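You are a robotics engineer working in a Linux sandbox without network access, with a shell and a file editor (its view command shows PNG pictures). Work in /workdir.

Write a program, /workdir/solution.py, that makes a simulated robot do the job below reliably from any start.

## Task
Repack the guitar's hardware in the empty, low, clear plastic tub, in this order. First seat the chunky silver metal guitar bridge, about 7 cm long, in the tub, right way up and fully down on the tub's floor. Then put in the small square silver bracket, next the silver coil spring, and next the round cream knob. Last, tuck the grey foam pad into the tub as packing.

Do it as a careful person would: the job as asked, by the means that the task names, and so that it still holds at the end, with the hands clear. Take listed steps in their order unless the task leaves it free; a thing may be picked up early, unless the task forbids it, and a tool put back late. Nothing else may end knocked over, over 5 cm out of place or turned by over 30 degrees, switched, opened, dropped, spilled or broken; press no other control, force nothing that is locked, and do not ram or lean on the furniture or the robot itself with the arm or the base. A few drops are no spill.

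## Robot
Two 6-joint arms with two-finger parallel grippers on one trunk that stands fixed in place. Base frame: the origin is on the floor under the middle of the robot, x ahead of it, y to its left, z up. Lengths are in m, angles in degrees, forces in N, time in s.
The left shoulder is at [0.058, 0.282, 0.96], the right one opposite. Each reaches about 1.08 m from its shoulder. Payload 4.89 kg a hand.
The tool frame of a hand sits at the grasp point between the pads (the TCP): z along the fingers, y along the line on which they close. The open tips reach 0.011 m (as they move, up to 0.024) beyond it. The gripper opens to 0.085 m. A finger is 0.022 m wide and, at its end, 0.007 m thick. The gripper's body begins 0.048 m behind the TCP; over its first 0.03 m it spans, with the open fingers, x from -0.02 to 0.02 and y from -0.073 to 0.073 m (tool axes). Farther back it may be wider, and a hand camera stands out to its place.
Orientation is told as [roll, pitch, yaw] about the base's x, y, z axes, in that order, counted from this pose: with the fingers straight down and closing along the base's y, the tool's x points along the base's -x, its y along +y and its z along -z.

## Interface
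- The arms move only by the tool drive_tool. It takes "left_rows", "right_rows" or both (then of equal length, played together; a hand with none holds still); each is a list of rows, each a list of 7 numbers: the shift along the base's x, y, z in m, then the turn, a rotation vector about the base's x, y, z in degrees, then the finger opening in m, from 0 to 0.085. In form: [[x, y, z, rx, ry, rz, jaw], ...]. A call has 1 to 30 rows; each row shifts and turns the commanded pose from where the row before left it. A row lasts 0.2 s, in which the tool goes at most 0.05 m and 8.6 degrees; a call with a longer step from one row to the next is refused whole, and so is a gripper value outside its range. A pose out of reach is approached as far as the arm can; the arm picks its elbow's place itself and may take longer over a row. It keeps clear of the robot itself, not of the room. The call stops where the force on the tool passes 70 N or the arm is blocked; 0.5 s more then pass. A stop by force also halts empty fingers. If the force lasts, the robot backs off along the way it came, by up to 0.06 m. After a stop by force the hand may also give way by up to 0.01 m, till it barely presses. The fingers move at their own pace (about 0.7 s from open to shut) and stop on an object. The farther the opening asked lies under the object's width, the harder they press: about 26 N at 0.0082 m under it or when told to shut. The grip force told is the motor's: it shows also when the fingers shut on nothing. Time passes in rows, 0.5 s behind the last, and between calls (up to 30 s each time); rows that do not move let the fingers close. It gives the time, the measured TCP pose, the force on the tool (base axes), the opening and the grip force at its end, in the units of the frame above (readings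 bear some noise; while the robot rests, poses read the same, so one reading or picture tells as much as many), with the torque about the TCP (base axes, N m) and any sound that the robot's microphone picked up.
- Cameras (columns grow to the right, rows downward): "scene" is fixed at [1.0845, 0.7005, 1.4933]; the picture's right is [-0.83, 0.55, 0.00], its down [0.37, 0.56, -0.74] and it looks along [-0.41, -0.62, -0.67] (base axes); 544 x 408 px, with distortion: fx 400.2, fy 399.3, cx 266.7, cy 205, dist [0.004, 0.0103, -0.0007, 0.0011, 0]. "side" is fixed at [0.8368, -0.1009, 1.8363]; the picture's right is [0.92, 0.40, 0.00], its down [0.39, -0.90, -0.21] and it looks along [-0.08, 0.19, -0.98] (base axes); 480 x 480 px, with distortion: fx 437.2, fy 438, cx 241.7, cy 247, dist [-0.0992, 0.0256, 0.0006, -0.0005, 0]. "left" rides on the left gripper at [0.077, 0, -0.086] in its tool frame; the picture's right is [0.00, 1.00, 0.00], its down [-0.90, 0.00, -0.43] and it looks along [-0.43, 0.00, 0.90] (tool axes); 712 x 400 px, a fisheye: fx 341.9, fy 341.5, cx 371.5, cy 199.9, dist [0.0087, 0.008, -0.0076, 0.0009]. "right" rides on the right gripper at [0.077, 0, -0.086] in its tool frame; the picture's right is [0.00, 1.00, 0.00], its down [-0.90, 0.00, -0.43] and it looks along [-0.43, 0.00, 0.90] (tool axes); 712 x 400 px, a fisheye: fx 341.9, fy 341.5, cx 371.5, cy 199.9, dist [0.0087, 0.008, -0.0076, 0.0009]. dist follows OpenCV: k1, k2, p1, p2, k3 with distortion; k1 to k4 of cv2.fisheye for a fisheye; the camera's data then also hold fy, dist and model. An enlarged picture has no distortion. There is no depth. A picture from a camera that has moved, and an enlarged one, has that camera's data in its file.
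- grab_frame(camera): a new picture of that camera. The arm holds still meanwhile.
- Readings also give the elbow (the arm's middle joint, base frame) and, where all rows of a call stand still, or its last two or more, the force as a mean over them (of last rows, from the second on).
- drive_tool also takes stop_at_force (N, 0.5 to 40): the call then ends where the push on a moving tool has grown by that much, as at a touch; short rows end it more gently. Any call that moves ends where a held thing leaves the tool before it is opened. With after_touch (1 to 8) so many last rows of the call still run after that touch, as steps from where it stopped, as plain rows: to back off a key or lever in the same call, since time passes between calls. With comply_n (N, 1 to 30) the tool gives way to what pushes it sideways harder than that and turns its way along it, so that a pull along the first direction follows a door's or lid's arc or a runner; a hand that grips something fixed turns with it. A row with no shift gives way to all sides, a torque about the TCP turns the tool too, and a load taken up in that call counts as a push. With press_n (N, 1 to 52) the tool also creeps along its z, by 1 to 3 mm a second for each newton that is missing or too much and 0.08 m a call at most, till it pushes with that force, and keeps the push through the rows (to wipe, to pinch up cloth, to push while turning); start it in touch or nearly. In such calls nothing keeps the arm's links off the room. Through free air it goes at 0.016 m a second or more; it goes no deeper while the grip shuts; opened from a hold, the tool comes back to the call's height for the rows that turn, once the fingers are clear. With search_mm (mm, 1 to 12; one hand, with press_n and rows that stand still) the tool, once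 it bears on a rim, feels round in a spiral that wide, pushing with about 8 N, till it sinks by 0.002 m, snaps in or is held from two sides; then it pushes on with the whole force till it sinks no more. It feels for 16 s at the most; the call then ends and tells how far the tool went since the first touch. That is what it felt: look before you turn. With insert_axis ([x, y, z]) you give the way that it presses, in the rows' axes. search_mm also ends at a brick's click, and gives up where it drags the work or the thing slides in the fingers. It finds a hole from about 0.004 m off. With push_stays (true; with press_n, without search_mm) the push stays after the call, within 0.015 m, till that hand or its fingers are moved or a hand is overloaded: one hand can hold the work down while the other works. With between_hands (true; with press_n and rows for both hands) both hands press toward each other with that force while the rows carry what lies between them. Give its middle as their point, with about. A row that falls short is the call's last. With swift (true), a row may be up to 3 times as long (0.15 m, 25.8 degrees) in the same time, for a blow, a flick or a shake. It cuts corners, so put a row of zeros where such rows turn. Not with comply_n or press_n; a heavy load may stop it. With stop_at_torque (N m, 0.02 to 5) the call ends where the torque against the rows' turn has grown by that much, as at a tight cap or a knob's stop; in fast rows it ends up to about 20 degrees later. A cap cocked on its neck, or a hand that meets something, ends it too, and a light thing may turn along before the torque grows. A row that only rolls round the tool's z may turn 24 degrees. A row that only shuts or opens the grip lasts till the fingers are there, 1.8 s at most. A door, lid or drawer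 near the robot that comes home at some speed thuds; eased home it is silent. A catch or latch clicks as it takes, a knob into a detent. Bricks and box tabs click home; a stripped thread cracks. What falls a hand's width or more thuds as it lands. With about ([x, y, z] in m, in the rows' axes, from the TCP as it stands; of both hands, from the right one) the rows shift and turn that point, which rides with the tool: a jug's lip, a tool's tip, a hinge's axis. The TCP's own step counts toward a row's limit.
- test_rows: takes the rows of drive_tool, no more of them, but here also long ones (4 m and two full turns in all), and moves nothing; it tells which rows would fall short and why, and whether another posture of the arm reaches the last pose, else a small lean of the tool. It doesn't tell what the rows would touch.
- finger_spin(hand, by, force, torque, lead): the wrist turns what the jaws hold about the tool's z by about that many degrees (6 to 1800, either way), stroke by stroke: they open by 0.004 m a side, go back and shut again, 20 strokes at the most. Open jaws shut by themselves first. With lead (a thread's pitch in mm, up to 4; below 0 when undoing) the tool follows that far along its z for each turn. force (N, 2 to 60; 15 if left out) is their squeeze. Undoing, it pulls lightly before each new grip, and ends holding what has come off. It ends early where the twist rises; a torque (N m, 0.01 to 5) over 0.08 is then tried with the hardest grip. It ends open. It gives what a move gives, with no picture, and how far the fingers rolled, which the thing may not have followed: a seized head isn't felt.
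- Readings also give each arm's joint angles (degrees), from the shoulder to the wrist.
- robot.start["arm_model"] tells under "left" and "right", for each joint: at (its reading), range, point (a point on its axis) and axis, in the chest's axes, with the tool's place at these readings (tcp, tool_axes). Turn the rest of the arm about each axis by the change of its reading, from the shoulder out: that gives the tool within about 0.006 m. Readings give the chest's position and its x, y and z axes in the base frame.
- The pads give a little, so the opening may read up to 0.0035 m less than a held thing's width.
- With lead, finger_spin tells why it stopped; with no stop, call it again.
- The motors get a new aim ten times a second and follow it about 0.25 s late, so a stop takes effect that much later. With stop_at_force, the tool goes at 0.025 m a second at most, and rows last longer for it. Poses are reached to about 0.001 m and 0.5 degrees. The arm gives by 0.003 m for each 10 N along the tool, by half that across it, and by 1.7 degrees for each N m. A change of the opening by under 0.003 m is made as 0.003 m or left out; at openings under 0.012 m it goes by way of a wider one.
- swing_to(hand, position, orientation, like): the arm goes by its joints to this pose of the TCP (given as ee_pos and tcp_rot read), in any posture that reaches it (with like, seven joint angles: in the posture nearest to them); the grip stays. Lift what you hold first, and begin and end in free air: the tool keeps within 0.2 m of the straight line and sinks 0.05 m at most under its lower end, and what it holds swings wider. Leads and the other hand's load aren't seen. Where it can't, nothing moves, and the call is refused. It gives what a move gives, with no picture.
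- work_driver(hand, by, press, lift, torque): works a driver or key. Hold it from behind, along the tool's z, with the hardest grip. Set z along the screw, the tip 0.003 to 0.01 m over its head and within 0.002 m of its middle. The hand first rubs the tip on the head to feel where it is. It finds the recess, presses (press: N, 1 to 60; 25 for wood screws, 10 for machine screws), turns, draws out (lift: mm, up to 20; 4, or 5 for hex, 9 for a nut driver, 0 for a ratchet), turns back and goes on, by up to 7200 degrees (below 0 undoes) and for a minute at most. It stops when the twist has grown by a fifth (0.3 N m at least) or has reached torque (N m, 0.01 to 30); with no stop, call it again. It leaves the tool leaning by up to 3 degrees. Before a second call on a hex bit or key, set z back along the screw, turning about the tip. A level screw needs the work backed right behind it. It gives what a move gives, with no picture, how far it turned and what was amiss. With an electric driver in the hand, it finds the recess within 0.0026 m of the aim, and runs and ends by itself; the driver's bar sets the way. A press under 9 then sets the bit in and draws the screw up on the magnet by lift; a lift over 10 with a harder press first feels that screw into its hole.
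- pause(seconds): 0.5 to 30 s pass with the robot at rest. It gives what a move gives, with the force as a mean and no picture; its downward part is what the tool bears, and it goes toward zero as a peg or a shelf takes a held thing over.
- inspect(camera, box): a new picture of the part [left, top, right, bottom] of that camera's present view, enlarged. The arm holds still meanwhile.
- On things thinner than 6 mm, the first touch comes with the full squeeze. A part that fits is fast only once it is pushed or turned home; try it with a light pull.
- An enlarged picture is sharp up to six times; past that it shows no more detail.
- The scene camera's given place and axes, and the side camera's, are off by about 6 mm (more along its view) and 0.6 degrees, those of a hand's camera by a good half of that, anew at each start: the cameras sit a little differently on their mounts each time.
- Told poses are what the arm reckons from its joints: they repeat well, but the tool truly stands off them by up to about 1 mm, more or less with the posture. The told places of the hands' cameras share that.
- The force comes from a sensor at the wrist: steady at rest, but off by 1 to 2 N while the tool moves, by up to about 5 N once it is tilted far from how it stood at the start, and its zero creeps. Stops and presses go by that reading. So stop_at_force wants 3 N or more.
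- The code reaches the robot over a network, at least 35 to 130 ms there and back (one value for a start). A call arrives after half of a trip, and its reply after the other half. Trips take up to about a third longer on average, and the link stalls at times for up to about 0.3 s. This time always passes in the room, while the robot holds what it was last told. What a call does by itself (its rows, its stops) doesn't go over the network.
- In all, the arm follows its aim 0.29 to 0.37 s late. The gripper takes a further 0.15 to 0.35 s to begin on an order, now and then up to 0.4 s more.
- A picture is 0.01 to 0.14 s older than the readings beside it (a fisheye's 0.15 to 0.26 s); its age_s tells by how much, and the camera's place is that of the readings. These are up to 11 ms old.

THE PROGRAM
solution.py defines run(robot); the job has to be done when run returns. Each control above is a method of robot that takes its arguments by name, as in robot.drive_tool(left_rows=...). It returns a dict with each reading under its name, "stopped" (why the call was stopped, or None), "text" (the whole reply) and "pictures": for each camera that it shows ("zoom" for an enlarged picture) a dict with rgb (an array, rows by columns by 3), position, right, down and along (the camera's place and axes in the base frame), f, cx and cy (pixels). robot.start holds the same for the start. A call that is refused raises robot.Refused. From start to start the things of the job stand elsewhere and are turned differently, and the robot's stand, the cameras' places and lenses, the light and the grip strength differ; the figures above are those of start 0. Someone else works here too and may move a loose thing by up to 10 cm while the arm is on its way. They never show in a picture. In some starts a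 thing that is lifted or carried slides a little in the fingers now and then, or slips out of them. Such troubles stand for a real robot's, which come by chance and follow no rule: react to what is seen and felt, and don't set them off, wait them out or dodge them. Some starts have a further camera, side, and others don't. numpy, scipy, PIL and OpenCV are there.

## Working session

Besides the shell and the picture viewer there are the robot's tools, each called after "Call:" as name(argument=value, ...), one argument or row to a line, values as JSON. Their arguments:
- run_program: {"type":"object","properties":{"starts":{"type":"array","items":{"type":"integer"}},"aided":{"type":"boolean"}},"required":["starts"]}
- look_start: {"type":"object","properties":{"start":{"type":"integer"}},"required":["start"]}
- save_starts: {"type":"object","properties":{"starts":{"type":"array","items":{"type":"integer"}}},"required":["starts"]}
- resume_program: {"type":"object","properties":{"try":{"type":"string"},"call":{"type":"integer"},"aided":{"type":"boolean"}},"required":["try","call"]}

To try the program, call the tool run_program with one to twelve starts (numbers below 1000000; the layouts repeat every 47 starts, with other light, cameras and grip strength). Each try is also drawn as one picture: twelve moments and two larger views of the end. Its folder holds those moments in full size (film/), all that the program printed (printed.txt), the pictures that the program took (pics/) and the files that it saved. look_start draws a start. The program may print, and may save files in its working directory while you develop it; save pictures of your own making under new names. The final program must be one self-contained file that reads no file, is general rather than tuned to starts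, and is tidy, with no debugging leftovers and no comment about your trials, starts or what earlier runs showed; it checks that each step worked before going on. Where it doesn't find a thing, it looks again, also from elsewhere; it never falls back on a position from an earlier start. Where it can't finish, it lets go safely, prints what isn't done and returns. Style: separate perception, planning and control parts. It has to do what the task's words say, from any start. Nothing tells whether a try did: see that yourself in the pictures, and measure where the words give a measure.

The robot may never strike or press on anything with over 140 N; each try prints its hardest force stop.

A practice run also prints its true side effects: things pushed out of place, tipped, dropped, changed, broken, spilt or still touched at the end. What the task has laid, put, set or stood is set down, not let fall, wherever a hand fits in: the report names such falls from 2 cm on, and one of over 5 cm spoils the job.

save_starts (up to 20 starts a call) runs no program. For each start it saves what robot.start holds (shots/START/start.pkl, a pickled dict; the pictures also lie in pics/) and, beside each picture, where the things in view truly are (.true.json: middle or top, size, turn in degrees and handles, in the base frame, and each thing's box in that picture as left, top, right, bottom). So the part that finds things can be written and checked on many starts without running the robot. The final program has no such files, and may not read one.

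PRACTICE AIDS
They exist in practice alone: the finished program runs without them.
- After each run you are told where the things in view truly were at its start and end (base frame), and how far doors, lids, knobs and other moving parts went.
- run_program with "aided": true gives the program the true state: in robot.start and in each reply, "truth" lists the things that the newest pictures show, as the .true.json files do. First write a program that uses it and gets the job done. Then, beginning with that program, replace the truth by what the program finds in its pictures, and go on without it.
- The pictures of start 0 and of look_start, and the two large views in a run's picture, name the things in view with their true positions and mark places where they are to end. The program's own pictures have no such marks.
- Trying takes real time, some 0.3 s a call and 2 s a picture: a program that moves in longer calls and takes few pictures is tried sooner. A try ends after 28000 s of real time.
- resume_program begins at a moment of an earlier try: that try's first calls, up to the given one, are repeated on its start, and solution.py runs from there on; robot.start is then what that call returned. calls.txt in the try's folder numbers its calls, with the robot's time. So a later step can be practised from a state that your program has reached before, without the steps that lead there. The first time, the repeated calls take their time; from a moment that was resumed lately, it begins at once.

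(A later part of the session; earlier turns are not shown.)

View /workdir/view/a.png

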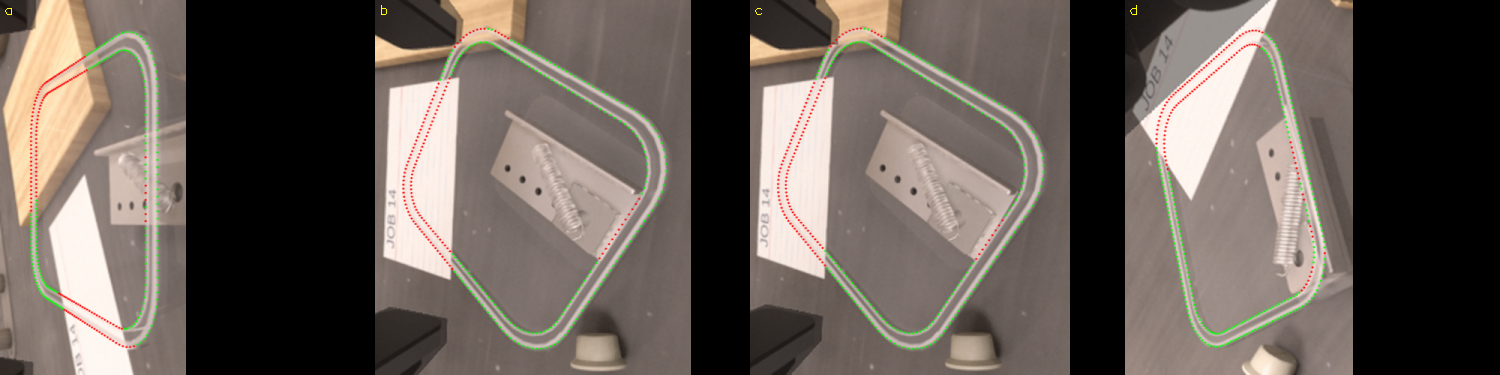

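```bash
cd /workdir; wc -l src/*.py; cat src/10_base.py src/20_see.py
```

```text
  191 src/10_base.py
  484 src/20_see.py
  366 src/30_plan.py
  158 src/40_control.py
  326 src/50_job.py
 1525 total
"""Repack the guitar's hardware in the clear tub: bridge, bracket, spring, knob, foam pad.

Parts: shapes and geometry, perception, planning, control, and the job that ties them together.
Lengths are in metres and angles in degrees. A pose is a 4 x 4 matrix; most helpers also take stacks.
"""
from contextlib import suppress
from dataclasses import dataclass, replace
from functools import cached_property
from itertools import product

import cv2
import numpy as np
from scipy import ndimage
from scipy.spatial.transform import Rotation

# ======================================================================================
# Shapes and geometry
# ======================================================================================

MM = 0.001
BENCH_Z = 0.80
SIDE = {"left": 1, "right": -1}
FINGERS_DOWN = np.diag([-1.0, 1.0, -1.0, 1.0])
WIDE_OPEN = 0.085
ORDER = ("bridge", "bracket", "spring", "knob", "pad")

# A thing's frame lies in the middle of its underside, x along its length, z up.
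SIZE = {
    "tub": (107 * MM, 94 * MM, 48 * MM),
    "bridge": (72 * MM, 34 * MM, 21.5 * MM),
    "bracket": (24 * MM, 21 * MM, 3.7 * MM),
    "spring": (40 * MM, 8 * MM, 8 * MM),
    "knob": (24 * MM, 24 * MM, 12.3 * MM),
    "pad": (59.5 * MM, 39 * MM, 28 * MM),
}
TUB_FLOOR = 3 * MM                       # height of the tub's floor over the bench
TUB_INSIDE = (79.4 * MM, 65.4 * MM)      # at the floor
TUB_CORNER = 14 * MM                     # radius of the floor's corners
TUB_TAPER = 0.186                        # outward lean of the walls
BLOCK = (66 * MM, 26 * MM, 11 * MM)      # the block on which the bridge stands
PLATE_TOP = 13.5 * MM                    # the bridge's plate lies on the block
LIP_Y, LIP_THICKNESS = 16 * MM, 2 * MM   # the lip stands on the plate's +y edge
UPTURNED, ON_ITS_SIDE = 166, 69          # the rolls at which a toppled bridge comes to rest


@dataclass
class Thing:
    name: str
    pose: np.ndarray
    size: tuple
    score: float = 1.0     # how well it was seen; zero while its place is unknown
    roll: int = 0          # of a toppled bridge, about its length; its pose is level all the same

    @property
    def place(self):
        return self.pose[:3, 3]

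    @property
    def middle(self):
        return move_points(self.pose, [0, 0, self.size[2] / 2])


def shift(x=0.0, y=0.0, z=0.0):
    x, y, z = np.broadcast_arrays(x, y, z)
    pose = np.tile(np.eye(4), x.shape + (1, 1))
    pose[..., :3, 3] = np.stack([x, y, z], -1)
    return pose


def turn(axis, degrees):
    angle = np.radians(degrees)
    i, j = {"x": (1, 2), "y": (2, 0), "z": (0, 1)}[axis]
    pose = np.tile(np.eye(4), np.shape(angle) + (1, 1))
    pose[..., i, i] = pose[..., j, j] = np.cos(angle)
    pose[..., j, i], pose[..., i, j] = np.sin(angle), -np.sin(angle)
    return pose


def nudge(offset, rotation):
    """The pose that shifts by an offset and turns by a rotation vector."""
    pose = shift(*offset)
    pose[:3, :3] = Rotation.from_rotvec(rotation, degrees=True).as_matrix()
    return pose


def step_between(a, b):
    """Shift and rotation vector, in base axes, that lead from pose a to pose b."""
    return b[:3, 3] - a[:3, 3], Rotation.from_matrix(b[:3, :3] @ a[:3, :3].T).as_rotvec(degrees=True)


def is_near(a, b, distance, degrees):
    offset, rotation = step_between(a, b)
    return np.linalg.norm(offset) < distance and np.linalg.norm(rotation) < degrees


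def move_points(pose, points):
    points = np.asarray(points, float)
    if points.ndim == 1:
        return pose[..., :3, :3] @ points + pose[..., :3, 3]
    return points @ np.swapaxes(pose[..., :3, :3], -1, -2) + pose[..., None, :3, 3]


def yaw_of(pose):
    return np.degrees(np.arctan2(pose[..., 1, 0], pose[..., 0, 0]))


def tilt_of(pose):
    return np.degrees(np.arccos(np.clip(pose[..., 2, 2], -1, 1)))


def outside_by(x, y, length, width, radius=0.0):
    """Signed distance from a rounded rectangle that lies round the origin."""
    dx, dy = np.abs(x) - length / 2 + radius, np.abs(y) - width / 2 + radius
    return np.hypot(np.maximum(dx, 0), np.maximum(dy, 0)) + np.minimum(np.maximum(dx, dy), 0) - radius


def polyline(corners, spacing):
    """Points along the straight pieces between the corners."""
    corners = np.asarray(corners, float)
    pieces = [np.linspace(a, b, int(np.linalg.norm(b - a) / spacing) + 1, endpoint=False)
              for a, b in zip(corners, corners[1:])]
    return np.vstack(pieces + [corners[-1:]])


def rounded_rectangle(length, width, radius, z, spacing):
    """Points on a level rounded rectangle, anticlockwise, the first repeated at the end."""
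    corners = []
    for quarter, (sx, sy) in enumerate(((1, 1), (-1, 1), (-1, -1), (1, -1))):
        angles = (quarter + np.linspace(0, 1, int(1.6 * radius / spacing) + 2)) * np.pi / 2
        corners += [(sx * (length / 2 - radius) + radius * np.cos(a),
                     sy * (width / 2 - radius) + radius * np.sin(a), z) for a in angles]
    points = polyline(corners + corners[:1], spacing)
    return points[np.r_[True, np.linalg.norm(np.diff(points, axis=0), axis=1) > 1e-7]]


def tool_in(reading, hand):
    """The tool's pose as a reading of the robot tells it."""
    pose = shift(*reading[hand + "_ee_pos"])
    pose[:3, :3] = Rotation.from_euler("xyz", reading[hand + "_tcp_rot"], degrees=True).as_matrix()
    return pose @ FINGERS_DOWN


def tip_reach(opening):
    """How far the finger tips stand beyond the TCP: they swing on links as they close."""
    return np.sqrt(0.0575 ** 2 - (opening / 2 - 0.0057) ** 2) - 0.033


def gripper_points(opening):
    """Points on the gripper's edges, in the tool frame: whatever it meets, one of them meets too."""
    half, tip = opening / 2 / MM, tip_reach(opening) / MM
    pad = [(11, 0, 37), (11, 0, 0), (11, 7.5, 0), (11, 7.5, 37)]
    back = [(7.5, 12, 6), (7.5, 14.3, 10), (7.5, 14.5, 37), (9, 23, 42), (13, 31, 46), (13, 35, 52)]
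    lines = [pad, back, [(13.5, 0, 42), (13.5, 12, 42)]]
    lines += [[(0, y, s), (x, y, s)] for x, y, s in (pad[1], pad[2], back[0], back[1], back[4])]
    finger = np.vstack([polyline([(x, half + y, tip - s) for x, y, s in line], 4) for line in lines])
    links = np.vstack([polyline([(13, half + 35, tip - 52), (13, 70, -72)], 6),
                       polyline([(19, half + 6, tip - 60), (20, 25, -48), (20, 0, -48)], 8)])
    quarter = np.vstack([finger, links])
    boxes = [(x, y, z) for y in (-16, 0, 16) for x, z in ((65, -93), (86, -83), (100, -108), (-55, -82))]
    return np.vstack([quarter * [sx, sy, 1] for sx in (1, -1) for sy in (1, -1)] + [boxes]) * MM


def bridge_points():
    length, width, height = SIZE["bridge"]
    rings = [(*BLOCK[:2], 0, 0), (length, width, 0, BLOCK[2]), (length, width, 0, PLATE_TOP)]
    lip = polyline([(-length / 2, LIP_Y, height), (length / 2, LIP_Y, height)], 5 * MM)
    return np.vstack([rounded_rectangle(*ring, 5 * MM) for ring in rings] + [lip])


def rolled(roll):
    """The bridge's pose when it is rolled about its length and touches the ground under the origin."""
    pose = turn("x", roll) @ shift(z=-SIZE["bridge"][2] / 2)
    return shift(z=-move_points(pose, bridge_points())[:, 2].min()) @ pose


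def underside_points(thing):
    """Points on the edges with which a thing would meet what lies below it, in its own frame."""
    length, width, height = thing.size
    if thing.name == "bridge":
        return move_points(rolled(thing.roll), bridge_points())
    rings = {
        "spring": [(length, 0.1 * MM, 0, 0), (length, width, 0, height / 2)],
        "pad": [(length - 3 * MM, width - 3 * MM, 3 * MM, 0), (length / 2, width / 2, 0, 0)],  # its edges give way
        "knob": [(0.76 * length, 0.76 * width, 0.38 * width, 0), (length, width, width / 2, 0.75 * height)],
    }.get(thing.name, [(length, width, 0, 0), (length / 2, width / 2, 0, 0)])
    return np.vstack([rounded_rectangle(*ring, 5 * MM) for ring in rings])


def is_in_tub(point, tub):
    x, y, z = move_points(np.linalg.inv(tub.pose), point)
    return outside_by(x, y, *TUB_INSIDE, TUB_CORNER) < TUB_TAPER * (z - TUB_FLOOR) and z < tub.size[2]


# ======================================================================================
# Perception
# ======================================================================================

FAINT = 0.04   # a change of log brightness per pixel below which an edge hardly counts


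def unit(vectors):
    return vectors / np.maximum(np.linalg.norm(vectors, axis=-1, keepdims=True), 1e-12)


def sample(image, pixels):
    """The image's values at pixels given as rows by columns by 2; zero outside it."""
    return cv2.remap(image, np.clip(pixels, -9, 9999).astype(np.float32), None, cv2.INTER_LINEAR)


class View:
    """A picture with its camera, whose x points to the right, y down and z along its view."""

    def __init__(self, rgb, pose, lens, clear=None):
        self.rgb, self.pose, self.lens = rgb.astype(np.float32), pose, lens
        self.clear = np.ones(rgb.shape[:2], np.float32) if clear is None else clear

    @classmethod
    def of(cls, picture, mount=np.eye(4)):
        pose = shift(*picture["position"])
        pose[:3, :3] = Rotation.from_matrix(np.array([picture["right"], picture["down"], picture["along"]]).T).as_matrix()
        return cls(picture["rgb"], pose @ mount, picture)

    @property
    def place(self):
        return self.pose[:3, 3]

    def project(self, points):
        x, y, z = np.moveaxis((points - self.place) @ self.pose[:3, :3], -1, 0)
        x, y = x / np.maximum(z, 1e-3), y / np.maximum(z, 1e-3)
        r2, k = np.maximum(x * x + y * y, 1e-12), self.lens.get("dist")
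        if self.lens.get("model") == "fisheye":
            angle = np.arctan(np.sqrt(r2))
            gain = angle * np.polyval([*k[::-1], 1], angle ** 2) / np.sqrt(r2)
            x, y = x * gain, y * gain
        elif k is not None:
            gain = np.polyval([k[4], k[1], k[0], 1], np.minimum(r2, 1.5))
            x, y = x * gain + 2 * k[2] * x * y + k[3] * (r2 + 2 * x * x), y * gain + 2 * k[3] * x * y + k[2] * (r2 + 2 * y * y)
        return np.stack([self.lens["f"] * x + self.lens["cx"], self.lens.get("fy", self.lens["f"]) * y + self.lens["cy"]], -1)

    def pixel_size(self, point):
        """The length that one pixel covers at a point."""
        return (point - self.place) @ self.pose[:3, 2] / self.lens["f"] if "model" not in self.lens \
            else np.linalg.norm(point - self.place) / self.lens["f"]

    def shows(self, points):
        return sample(self.clear, self.project(points)[None])[0] > 0.99

    def hide(self, points):
        """Leaves out what lies behind the hull of the points."""
        hull = cv2.convexHull(np.rint(np.clip(self.project(points), -5000, 5000)).astype(np.int32))
        cv2.fillConvexPoly(self.clear, hull, 0)

    def redrawn(self, middle, half, cell, axes):
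        """The surroundings of a point as the camera would see them if it were turned to these axes."""
        nx, ny = np.broadcast_to(np.ceil(np.divide(half, cell)).astype(int), 2)
        grid = np.stack(np.meshgrid(np.arange(-nx, nx + 1), np.arange(-ny, ny + 1)), -1)
        pixels = self.project(middle + cell * grid @ axes[:3, :2].T)
        smooth = cv2.GaussianBlur(self.rgb, None, max(0.35 * cell / self.pixel_size(middle), 0.1))
        x, y, z = (middle - self.place) @ axes[:3, :3] / cell
        return View(sample(smooth, pixels), shift(*self.place) @ axes, {"f": z, "cx": nx - x, "cy": ny - y}, sample(self.clear, pixels))

    def from_above(self, middle, half, cell):
        return self.redrawn(middle, half, cell, turn("x", 180))

    def facing(self, middle, half, cell):
        x, y, z = middle - self.place
        return self.redrawn(middle, half, cell, turn("z", np.degrees(np.arctan2(y, x))) @ turn("y", np.degrees(np.arctan2(np.hypot(x, y), z))))

    @cached_property
    def slopes(self):
        """The gradient of the log brightness."""
        shade = cv2.GaussianBlur(np.log(self.rgb.mean(-1) + 10), None, 0.7)
        slopes = np.dstack([cv2.Sobel(shade, cv2.CV_32F, *order, scale=1 / 8) for order in ((1, 0), (0, 1))])
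        return slopes * (cv2.erode(self.clear, np.ones((5, 5))) > 0.99)[..., None]

    @cached_property
    def edges(self):
        """The gradient, at about unit length wherever there is a clear edge."""
        return self.slopes / np.sqrt(np.sum(self.slopes ** 2, -1, keepdims=True) + FAINT ** 2)


class Outline:
    """The edges by which a shape is known: lines, each with its bright side on its left as one looks at it.

    A line with a radius stands for the right-hand side of a round rod along it.
    """

    def __init__(self, *lines):
        lines = [line if isinstance(line, tuple) else (line, 0.0) for line in lines]
        self.points = np.vstack([(line[1:] + line[:-1]) / 2 for line, _ in lines])
        self.tangents = np.vstack([unit(np.diff(line, axis=0)) for line, _ in lines])
        self.radii = np.concatenate([np.full(len(line) - 1, radius) for line, radius in lines])

    def trace(self, view, pose):
        """Where the edges lie in a view, and the directions toward their bright sides."""
        points, tangents = move_points(pose, self.points), self.tangents @ np.swapaxes(pose[..., :3, :3], -1, -2)
        points = points - self.radii[:, None] * unit(np.cross(view.place - points, tangents))
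        pixels = view.project(points)
        along = unit(view.project(points + 0.1 * MM * tangents) - pixels)
        return pixels, along[..., ::-1] * [1, -1]

    def best_of(self, view, poses):
        """The one of the poses at which the outline best follows the picture's edges."""
        pixels, normals = self.trace(view, poses)
        return poses[np.sum(sample(view.edges, pixels) * normals, (1, 2)).argmax()]

    def probe(self, view, pose, reach):
        """For each point: how far off, in pixels, the best edge within reach lies, and how clear it is."""
        pixels, normals = self.trace(view, pose)
        steps = np.arange(-np.ceil(reach) - 1, np.ceil(reach) + 1.1, 0.5)
        found = sample(view.slopes, pixels[:, None] + steps[:, None] * normals[:, None])
        slope = np.sum(found * normals[:, None], -1)
        clarity = np.maximum(slope, 0) ** 3 / (np.sum(found ** 2, -1) + FAINT ** 2) ** 1.5
        before, here, after = slope[:, :-2], slope[:, 1:-1], slope[:, 2:]
        merit = ((here > before) & (here >= after)) * clarity[:, 1:-1] * np.exp(-0.5 * (steps[1:-1] / reach) ** 2)
        rows, best = np.arange(len(pixels)), merit.argmax(1)
        between = (after - before)[rows, best] / np.maximum(2 * (2 * here - before - after)[rows, best], 1e-6)
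        return steps[best + 1] + 0.5 * np.clip(between, -0.5, 0.5), np.where(merit.any(1), clarity[rows, best + 1], 0)

    def fit(self, view, pose, free, reaches=(4, 3, 2, 1.5)):
        """Moves the pose until the outline lies on the picture's edges.
< truncated lines 329-410 >
...5 * MM, z)], [(x, y, lip), (-x, y, lip)]]
        lines = [polyline(side, 1.5 * MM) for side in sides] + [hole[::-1] + [0, 0, z] for hole in holes]
    return Outline(*(move_points(rolled(roll), line) for line in lines))


def outline_of(thing):
    """The edges of a thing as it lies, seen from above."""
    name, (length, width, height) = thing.name, thing.size
    if name == "tub":
        outer = rounded_rectangle(105.9 * MM, 92.4 * MM, 19.9 * MM, 47.5 * MM, 2 * MM)
        inner = rounded_rectangle(98.9 * MM, 85.3 * MM, 17.6 * MM, 47.5 * MM, 2 * MM)
        return Outline((outer, 0.8 * MM), (inner[::-1], 0.5 * MM))
    if name == "bridge":
        return bridge_outline(thing.roll)
    if name == "bracket":
        return Outline(rounded_rectangle(length, width, 2.7 * MM, height, MM), circle(0, 0, height, 3.5 * MM, 0.7 * MM)[::-1])
    if name == "knob":
        return Outline(circle(0, 0, height, 12.1 * MM, 1.2 * MM), circle(0, 0, height, 8.7 * MM, 1.2 * MM)[::-1],
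                       circle(0, 0, height - MM, 4.35 * MM, 1.2 * MM), circle(0, 0, height - MM, 2.7 * MM, 1.2 * MM)[::-1])
    if name == "spring":
        axis = polyline([(-length / 2, 0, height / 2), (length / 2, 0, height / 2)], 1.2 * MM)
        end = polyline([(length / 2, -2 * MM, height / 2), (length / 2, 2 * MM, height / 2)], 0.8 * MM)
        return Outline((axis, 3.3 * MM), (axis[::-1], 3.3 * MM), (end, MM), (end * [-1, -1, 1], MM))
    return Outline(rounded_rectangle(length, width, 1.7 * MM, height, 1.5 * MM))


# For each thing: the size of a pixel at which it is best measured, the turn after which it looks the same,
# and the score from which a fit is believed.
DETAIL = {"tub": 0.6 * MM, "bridge": 0.5 * MM, "bracket": 0.4 * MM, "spring": 1.0 * MM, "knob": 0.4 * MM, "pad": 0.9 * MM}
SYMMETRY = {"tub": 180, "bridge": 360, "bracket": 180, "spring": 180, "knob": 0, "pad": 180}
SURE = {"tub": 0.5, "bridge": 0.6, "bracket": 0.7, "spring": 0.55, "knob": 0.6, "pad": 0.6}


def spot(view, thing, half, count):
    """Rough places, best first, where a view may show the thing, within a rectangle round its present pose."""
    outline = outline_of(thing)
    top = thing.place + [0, 0, np.median(outline.points[:, 2])]
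    cell = max(2 * DETAIL[thing.name], 0.75 * view.pixel_size(top))
    above = view.from_above(top, np.add(half, 0.6 * thing.size[0]), cell)
    steps = max(int(np.radians(SYMMETRY[thing.name]) * thing.size[0] / (4 * cell)), 1)
    yaws = np.linspace(-0.5, 0.5, steps, endpoint=False) * SYMMETRY[thing.name]
    return [replace(thing, pose=pose, score=score) for pose, score in outline.search(above, thing.pose, yaws, count)]


def shows_coils(view, spring):
    """Whether the brightness along a spring's back rises and falls at the pitch of its coils."""
    x, y = np.meshgrid(np.linspace(-16, 16, 160), (-1.5, 0, 1.5))
    pixels = view.project(move_points(spring.pose, np.stack([x, y, 0 * x + 6], -1) * MM))
    shade = np.log(sample(view.rgb, pixels).mean(-1) + 10)
    waves = np.abs(np.fft.rfft((shade - shade.mean(1, keepdims=True)) * np.hanning(160))).mean(0) / 40
    return waves[18:25].max() > 0.02


def is_blue_grey(view, pad):
    """Whether the top is just a shade bluer than the bench round it, as the foam is."""
    top = move_points(pad.pose, circle(0, 0, pad.size[2], 8 * MM, MM))
    ring = move_points(pad.pose, circle(0, 0, 0, 0.7 * pad.size[0] + 12 * MM, 5 * MM))
    colours = [np.log(sample(view.rgb, view.project(points)[None])[0][view.shows(points)] + 10) for points in (top, ring)]
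    if not all(map(len, colours)):
        return False
    red, green, blue = np.subtract(*(np.median(colour - colour.mean(1, keepdims=True), 0) for colour in colours))
    return -0.01 < blue - red < 0.18 and abs(green) < 0.035


def measure(view, thing, free=SLIDING):
    """The thing moved to where its outline fits the view, with the fit's score."""
    outline, pixel = outline_of(thing), view.pixel_size(thing.middle)
    cell = max(DETAIL[thing.name], 0.75 * pixel)
    free = free if SYMMETRY[thing.name] else free[free[:, 5] == 0]
    close = view.facing(thing.middle, 0.75 * thing.size[0] + 8 * MM, cell)
    pose = outline.fit(close, thing.pose, free)
    hops = np.array(list(product(range(-6, 7), repeat=2))) * 1.3 * cell
    pose = outline.fit(close, outline.best_of(close, pose @ shift(*hops.T)), free, reaches=(2.5, 2, 1.5))
    thing = replace(thing, pose=pose, score=outline.score(close, pose))
    if thing.name == "spring" and pixel < 0.3 * MM and not shows_coils(view, thing) \
            or thing.name == "pad" and not is_blue_grey(view, thing):
        thing.score /= 2
    return thing


def recognise(view, guesses, half, free=SLIDING):
    """The best fit within a distance of any of the guesses, or None if that is not the thing."""
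    fits = [measure(view, hit, free) for guess in guesses for hit in spot(view, guess, half, 3)]
    best = max(fits, key=lambda fit: fit.score)
    return best if best.score > SURE[best.name] else None


WORK_MIDDLE, WORK_HALF = np.array([0.88, 0.0, BENCH_Z]), np.array([0.26, 0.62])


class BareBench:
    """Where a view shows the bench's top with nothing on it."""

    CELL = 2.5 * MM

    def __init__(self, view):
        self.above = view.from_above(WORK_MIDDLE, WORK_HALF + 0.05, self.CELL)
        shade = cv2.GaussianBlur(np.log(self.above.rgb + 10), None, 1.2)
        tint = shade - shade.mean(-1, keepdims=True)
        core = self._disc(WORK_MIDDLE, (0.08, 0.35)) & (self.above.clear > 0.99)
        plain = np.linalg.norm(tint - np.median(tint[core], 0), axis=-1) < 0.07 if core.any() else core
        plain &= (np.linalg.norm(self.above.slopes, axis=-1) < 0.045) & (self.above.clear > 0.99)
        patches, _ = ndimage.label(ndimage.binary_opening(plain, iterations=2))
        self.mask = (patches > 0) & (patches == np.bincount(patches[core & (patches > 0)], minlength=1).argmax())
        if self.mask.any():  # whatever looks like bench beyond its front edge is not
            self.mask[:, :int(np.median(self.mask.argmax(1)[self.mask.any(1)]))] = False

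    def _disc(self, middle, half):
        rows, columns = np.indices(self.above.clear.shape)
        (column, row), (rx, ry) = self.above.project(middle), np.broadcast_to(half, 2) / self.CELL
        return np.hypot((columns - column) / rx, (rows - row) / ry) < 1

    def share_round(self, thing, radius):
        """How much of the bench is bare within a radius of a thing's place."""
        disc = self._disc(np.append(thing.place[:2], BENCH_Z), radius)
        return self.mask[disc].sum() / max(disc.sum(), 1)

    def clear_away(self, thing):
        self.mask |= self._disc(np.append(thing.place[:2], BENCH_Z), 0.6 * thing.size[0] + thing.size[2] / 2 + 10 * MM)

    def room_at(self, x, y):
        """The distance from each point to the nearest that is not bare."""
        room = (ndimage.distance_transform_edt(self.mask) * self.CELL).astype(np.float32)
        return sample(room, self.above.project(np.stack([x, y, 0 * x + BENCH_Z], -1))[None])[0]


def hide_gripper(view, tool, opening):
    points = gripper_points(opening)
    _, y, z = points.T
    knuckle = tip_reach(opening) - 38 * MM
    for side, (low, high) in product((1, -1), ((knuckle, 1), (-0.075, knuckle + 4 * MM))):
        view.hide(move_points(tool, points[(side * y >= 0) & (z > low) & (z < high)]))


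def hide_thing(view, thing):
    view.hide(move_points(thing.pose, np.array(list(product((-0.55, 0.55), (-0.55, 0.55), (0, 1)))) * thing.size))


def unseen(name):
    return Thing(name, shift(*WORK_MIDDLE), SIZE[name], score=0)


def on_bench(thing):
    """The thing lying level on the bench under its present place."""
    return replace(thing, pose=shift(*thing.place[:2], BENCH_Z) @ turn("z", yaw_of(thing.pose)))


def ways_to_lie(thing):
    """The thing on the bench; the bridge also toppled, the pad also on its other faces."""
    length, width, height = SIZE[thing.name]
    others = {"bridge": [{"roll": roll} for roll in (UPTURNED, ON_ITS_SIDE, -ON_ITS_SIDE)],
              "pad": [{"size": (length, height, width)}, {"size": (width, height, length)}]}
    usual = Thing(thing.name, on_bench(thing).pose, SIZE[thing.name])
    return [usual] + [replace(usual, **way) for way in others.get(thing.name, [])]


def bridge_in_tub(view, bridge, tub):
    """The bridge as a view shows it in the tub, with its true height and tilt, or None."""
    guesses = [replace(way, pose=tub.pose @ shift(z=TUB_FLOOR)) for way in ways_to_lie(bridge)]
    guesses += [replace(guesses[0], pose=guesses[0].pose @ shift(z=8 * MM) @ turn("y", pitch)) for pitch in (-14, 14)]
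    found = recognise(view, guesses, 0.03, WAYS)
    return found if found and is_in_tub(found.middle, tub) else None


def is_seated(bridge):
    return not bridge.roll and tilt_of(bridge.pose) < 3 and bridge.place[2] < BENCH_Z + TUB_FLOOR + 3.5 * MM


def offset_in(views, things):
    """By how much the views, on the whole, show the things beside their known places."""
    offsets = [hit.place - thing.place for view in views for thing in things if view.shows(thing.middle[None])[0]
               for hit in spot(view, thing, 0.045, 1) if hit.score > SURE[thing.name] + 0.05]
    return np.median(offsets, 0) if offsets else np.zeros(3)


class Eyes:
    """All looking. Fixed cameras find things; a hand's camera measures them."""

    def __init__(self, robot):
        self.robot, start = robot, robot.start
        self.pictures = dict(start["pictures"])
        self.fixed = [camera for camera in ("side", "scene") if camera in self.pictures]
        self.mounts = {camera: np.eye(4) for camera in self.fixed}
        self.in_tool = {}
        self.free = None   # the part of the bench that was bare at first, or held only the job's things
        self.misses = []   # things that a close look did not find where they were thought to be
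        for hand in SIDE:
            tool = tool_in(start, hand)
            self.mounts[hand] = calibrate_mount(self.pictures[hand], tool, start[hand + "_grip_width"])
            self.in_tool[hand] = np.linalg.inv(tool) @ View.of(self.pictures[hand]).pose

    def _view(self, camera, picture, arm=None):
        view = View.of(picture, self.mounts[camera])
        if arm:
            hide_gripper(view, arm.pose, arm.width)
        return view

    def whole(self, camera, arm=None):
        self.pictures[camera] = self.robot.grab_frame(camera=camera)["pictures"][camera]
        return self._view(camera, self.pictures[camera], arm)

    def enlarged(self, camera, middle, radius, arm=None):
        """A view of the surroundings of a point, or None if they are out of the camera's sight."""
        view = self._view(camera, self.pictures[camera])
        if arm:
            view.pose = arm.pose @ self.in_tool[camera] @ self.mounts[camera]
        pixel, reach = view.project(middle), radius / view.pixel_size(middle)
        box = np.clip([pixel - reach, pixel + reach], 0, np.subtract(view.clear.shape[::-1], 1)).astype(int)
        if (box[1] - box[0]).min() < max(0.7 * reach, 12):
            return None
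        return self._view(camera, self.robot.inspect(camera=camera, box=box.ravel().tolist())["pictures"]["zoom"], arm)

    def _trust(self, thing):
        """Less than one at places that something else takes up, or where the thing has been sought in vain."""
        taken = self.free and thing.name != "tub" and self.free.share_round(thing, 12 * MM) < 0.4
        return 0.8 ** (bool(taken) + any(miss.name == thing.name and np.linalg.norm(miss.place - thing.place) < 0.02 for miss in self.misses))

    def _believes(self, thing):
        return thing and thing.score * max(self._trust(thing), 0.8) > SURE[thing.name]

    def _search(self, camera, view, sought, known, arm=None):
        """Tries the likeliest places in a whole view, each in an enlarged picture."""
        name, bare = sought.name, BareBench(view)
        guesses = ways_to_lie(replace(sought, pose=shift(*WORK_MIDDLE) @ turn("z", yaw_of(sought.pose))))
        hits = [hit for guess in guesses for hit in spot(view, guess, WORK_HALF, 8)
                if all(np.linalg.norm(hit.place - other.place) > 0.3 * other.size[1] + 5 * MM for other in known)]
        merits = np.array([hit.score * min(0.5 + 3 * bare.share_round(hit, hit.size[0] / 2 + 15 * MM), 1) for hit in hits])
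        for i in np.argsort(-merits * [self._trust(hit) for hit in hits])[:3]:
            if merits[i] < 0.65 * SURE[name] or name == "spring" and merits[i] < 0.8 * hits[i].score:
                continue
            zoom = self.enlarged(camera, hits[i].middle, hits[i].size[0] / 2 + 0.04, arm)
            thing = zoom and recognise(zoom, ways_to_lie(hits[i]), 0.015)
            if self._believes(thing):
                return thing
        return None

    def survey(self):
        """The things that the first fixed camera shows; the hands' cameras then set all fixed ones right."""
        views = {camera: self._view(camera, picture) for camera, picture in self.pictures.items()}
        things = []
        for name in ("tub", "bridge", "knob", "bracket", "pad", "spring"):
            things += filter(None, [self._search(self.fixed[0], views[self.fixed[0]], unseen(name), things)])
        offset = offset_in([views[hand] for hand in SIDE], things)
        things = [replace(thing, pose=shift(*offset) @ thing.pose) for thing in things]
        for camera in self.fixed:
            self.mounts[camera] = shift(*-offset_in([views[camera]], things) @ views[camera].pose[:3, :3])
        self.free = BareBench(self._view(self.fixed[0], self.pictures[self.fixed[0]]))
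        for thing in things:
            self.free.clear_away(thing)
        return {name: unseen(name) for name in SIZE} | {thing.name: thing for thing in things}

    def scan(self, camera, sought, known, arm=None):
        """Looks for a thing all over the bench with one camera."""
        return self._search(camera, self.whole(camera, arm), sought, known, arm)

    def bare_bench(self):
        return BareBench(self.whole(self.fixed[0]))

    def look_closely(self, arm, thing):
        """The thing measured from the hand, at its expected place or within a good hand's width, and that view."""
        guesses, free = ways_to_lie(thing), LEVEL if thing.name == "tub" else SLIDING
        for widely in (False, True):
            if widely:
                wide = self.whole(arm.hand, arm)
                guesses = [max((hit for guess in guesses for hit in spot(wide, guess, 0.13, 4)), key=lambda hit: hit.score * self._trust(hit))]
            view = self.enlarged(arm.hand, guesses[0].middle, thing.size[0] / 2 + 0.03, arm)
            if view and arm.held:
                hide_thing(view, arm.in_hand)
            found = view and recognise(view, guesses, 0.025, free)
            if self._believes(found):
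                return on_bench(found), view
        self.misses.append(thing)
        return None, None
```

```bash
cd /workdir; sed -n 130,225p src/20_see.py
```

```text
        """Moves the pose until the outline lies on the picture's edges.

        The rows of free are the ways in which it may move: a shift and a rotation vector, in its own frame.
        """
        for reach in reaches:
            pixels, normals = self.trace(view, pose)
            offsets, clarity = self.probe(view, pose, reach)
            effects = np.stack([np.sum((self.trace(view, pose @ nudge(way[:3], way[3:]))[0] - pixels) * normals, -1)
                                for way in free], -1)
            amounts = np.zeros(len(free))
            for spread in (reach, reach / 2, reach / 3, reach / 3):
                weighted = effects.T * clarity / (1 + ((effects @ amounts - offsets) / spread) ** 2)
                amounts = np.linalg.solve(weighted @ effects + 0.05 * np.eye(len(free)), weighted @ offsets)
            way = amounts @ free
            pose = pose @ nudge(way[:3], way[3:])
        return pose

    def score(self, view, pose, reach=1.5):
        """How much of the outline shows as an edge, from 0 to 1; what is hidden counts little."""
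        offsets, clarity = self.probe(view, pose, reach)
        clear = sample(view.clear, self.trace(view, pose)[0][None])[0] > 0.99
        return np.sum(clarity * (np.abs(offsets) < reach)) / (clear.sum() + 0.15 * (~clear).sum())

    def search(self, view, pose, yaws, count):
        """The best places for the outline in a view from above: (pose, score) pairs, level with the given pose."""
        top = pose[:3, 3] + [0, 0, np.median(move_points(pose, self.points)[:, 2]) - pose[2, 3]]
        cell, origin = view.pixel_size(top), view.project(top)
        traces = [self.trace(view, shift(*pose[:3, 3]) @ turn("z", yaw) @ shift(*-pose[:3, 3]) @ pose) for yaw in yaws]
        half = int(max(np.abs(pixels - origin).max() for pixels, _ in traces)) + 2
        edges = cv2.copyMakeBorder(view.edges, half, half, half, half, cv2.BORDER_CONSTANT)
        scores = []
        for pixels, normals in traces:
            stencil = np.zeros((2 * half + 1, 2 * half + 1, 2), np.float32)
            np.add.at(stencil, tuple(np.rint(pixels - origin + half).astype(int).T[::-1]), normals / len(normals))
            scores.append(cv2.matchTemplate(edges, stencil, cv2.TM_CCORR))
        best, which = np.max(scores, 0), np.argmax(scores, 0)
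        rows, columns = np.nonzero(best == ndimage.maximum_filter(best, max(half // 2, 3)))
        hits = []
        for i in np.argsort(-best[rows, columns])[:count]:
            place = pose[:3, 3] + [cell * (columns[i] - origin[0]), cell * (origin[1] - rows[i]), 0]
            hits.append((shift(*place) @ turn("z", yaws[which[rows[i], columns[i]]]) @ shift(*-pose[:3, 3]) @ pose,
                         best[rows[i], columns[i]]))
        return hits


WAYS = np.diag([MM, MM, MM, 1, 1, 1])
SLIDING, SHIFTING, LEVEL = WAYS[[0, 1, 5]], WAYS[:3], WAYS[[0, 1, 2, 5]]


def circle(x, y, z, radius, spacing):
    """Points on a level circle, anticlockwise."""
    angles = np.linspace(0, 2 * np.pi, max(int(2 * np.pi * radius / spacing), 8) + 1)
    return np.stack([x + radius * np.cos(angles), y + radius * np.sin(angles), z + 0 * angles], -1)


def finger_outline(opening):
    """The dark pads and their lighter side faces, as the hand's camera sees them."""
    pieces = [[(-11, 0.4, 34), (-11, 0.4, 3)], [(-8, 0.4, -0.4), (8, 0.4, -0.4)], [(11, 1.7, 2), (11, 1.7, 35)],
              [(11, 7, 35), (11, 7, 10)], [(11, 2, 37.4), (11, 6.5, 37.4)]]
    lines = [polyline([(x, opening / 2 / MM + y, tip_reach(opening) / MM - s) for x, y, s in piece], 1) * MM for piece in pieces]
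    return Outline(*lines, *(line[::-1] * [1, -1, 1] for line in lines))


def calibrate_mount(picture, tool, opening):
    """How a hand's camera truly sits against its told place, from where its picture shows the fingers."""
    view, outline = View.of(picture), finger_outline(opening)
    offsets = np.array(list(product(range(-9, 10), range(-9, 10), range(-14, 15, 2)))) * MM @ view.pose[:3, :3].T
    seen = outline.fit(view, outline.best_of(view, shift(*offsets.T) @ tool), SHIFTING)
    if outline.score(view, seen) < 0.55:
        return np.eye(4)
    return np.linalg.inv(view.pose) @ tool @ np.linalg.inv(seen) @ view.pose


def bridge_outline(roll):
    """The bridge's plate and its string holes, from the side that faces up."""
    x, y, z, top = SIZE["bridge"][0] / 2, SIZE["bridge"][1] / 2, PLATE_TOP + 0.5 * MM, SIZE["bridge"][2] - 0.5 * MM
    holes = [circle(10.75 * MM * i, -9 * MM, 0, 1.75 * MM, MM) for i in np.arange(-2.5, 3)]
    if roll == UPTURNED:
        lines = [rounded_rectangle(2 * x, 2 * y, MM, BLOCK[2], 4 * MM)[::-1], *holes]
    else:  # on its side, the upper edge that stands out is that of the plate's underside
        edge, lip = BLOCK[2] if roll < 0 else z, BLOCK[2] if roll > 0 else top
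        sides = [[(-x, y - 5 * MM, z), (-x, -y, z)], [(-x, -y, edge), (x, -y, edge)],
                 [(x, -y, z), (x, y - 5 * MM, z)], [(x, y, lip), (-x, y, lip)]]
        lines = [polyline(side, 1.5 * MM) for side in sides] + [hole[::-1] + [0, 0, z] for hole in holes]
    return Outline(*(move_points(rolled(roll), line) for line in lines))


def outline_of(thing):
    """The edges of a thing as it lies, seen from above."""
    name, (length, width, height) = thing.name, thing.size
    if name == "tub":
        outer = rounded_rectangle(105.9 * MM, 92.4 * MM, 19.9 * MM, 47.5 * MM, 2 * MM)
        inner = rounded_rectangle(98.9 * MM, 85.3 * MM, 17.6 * MM, 47.5 * MM, 2 * MM)
        return Outline((outer, 0.8 * MM), (inner[::-1], 0.5 * MM))
    if name == "bridge":
        return bridge_outline(thing.roll)
```

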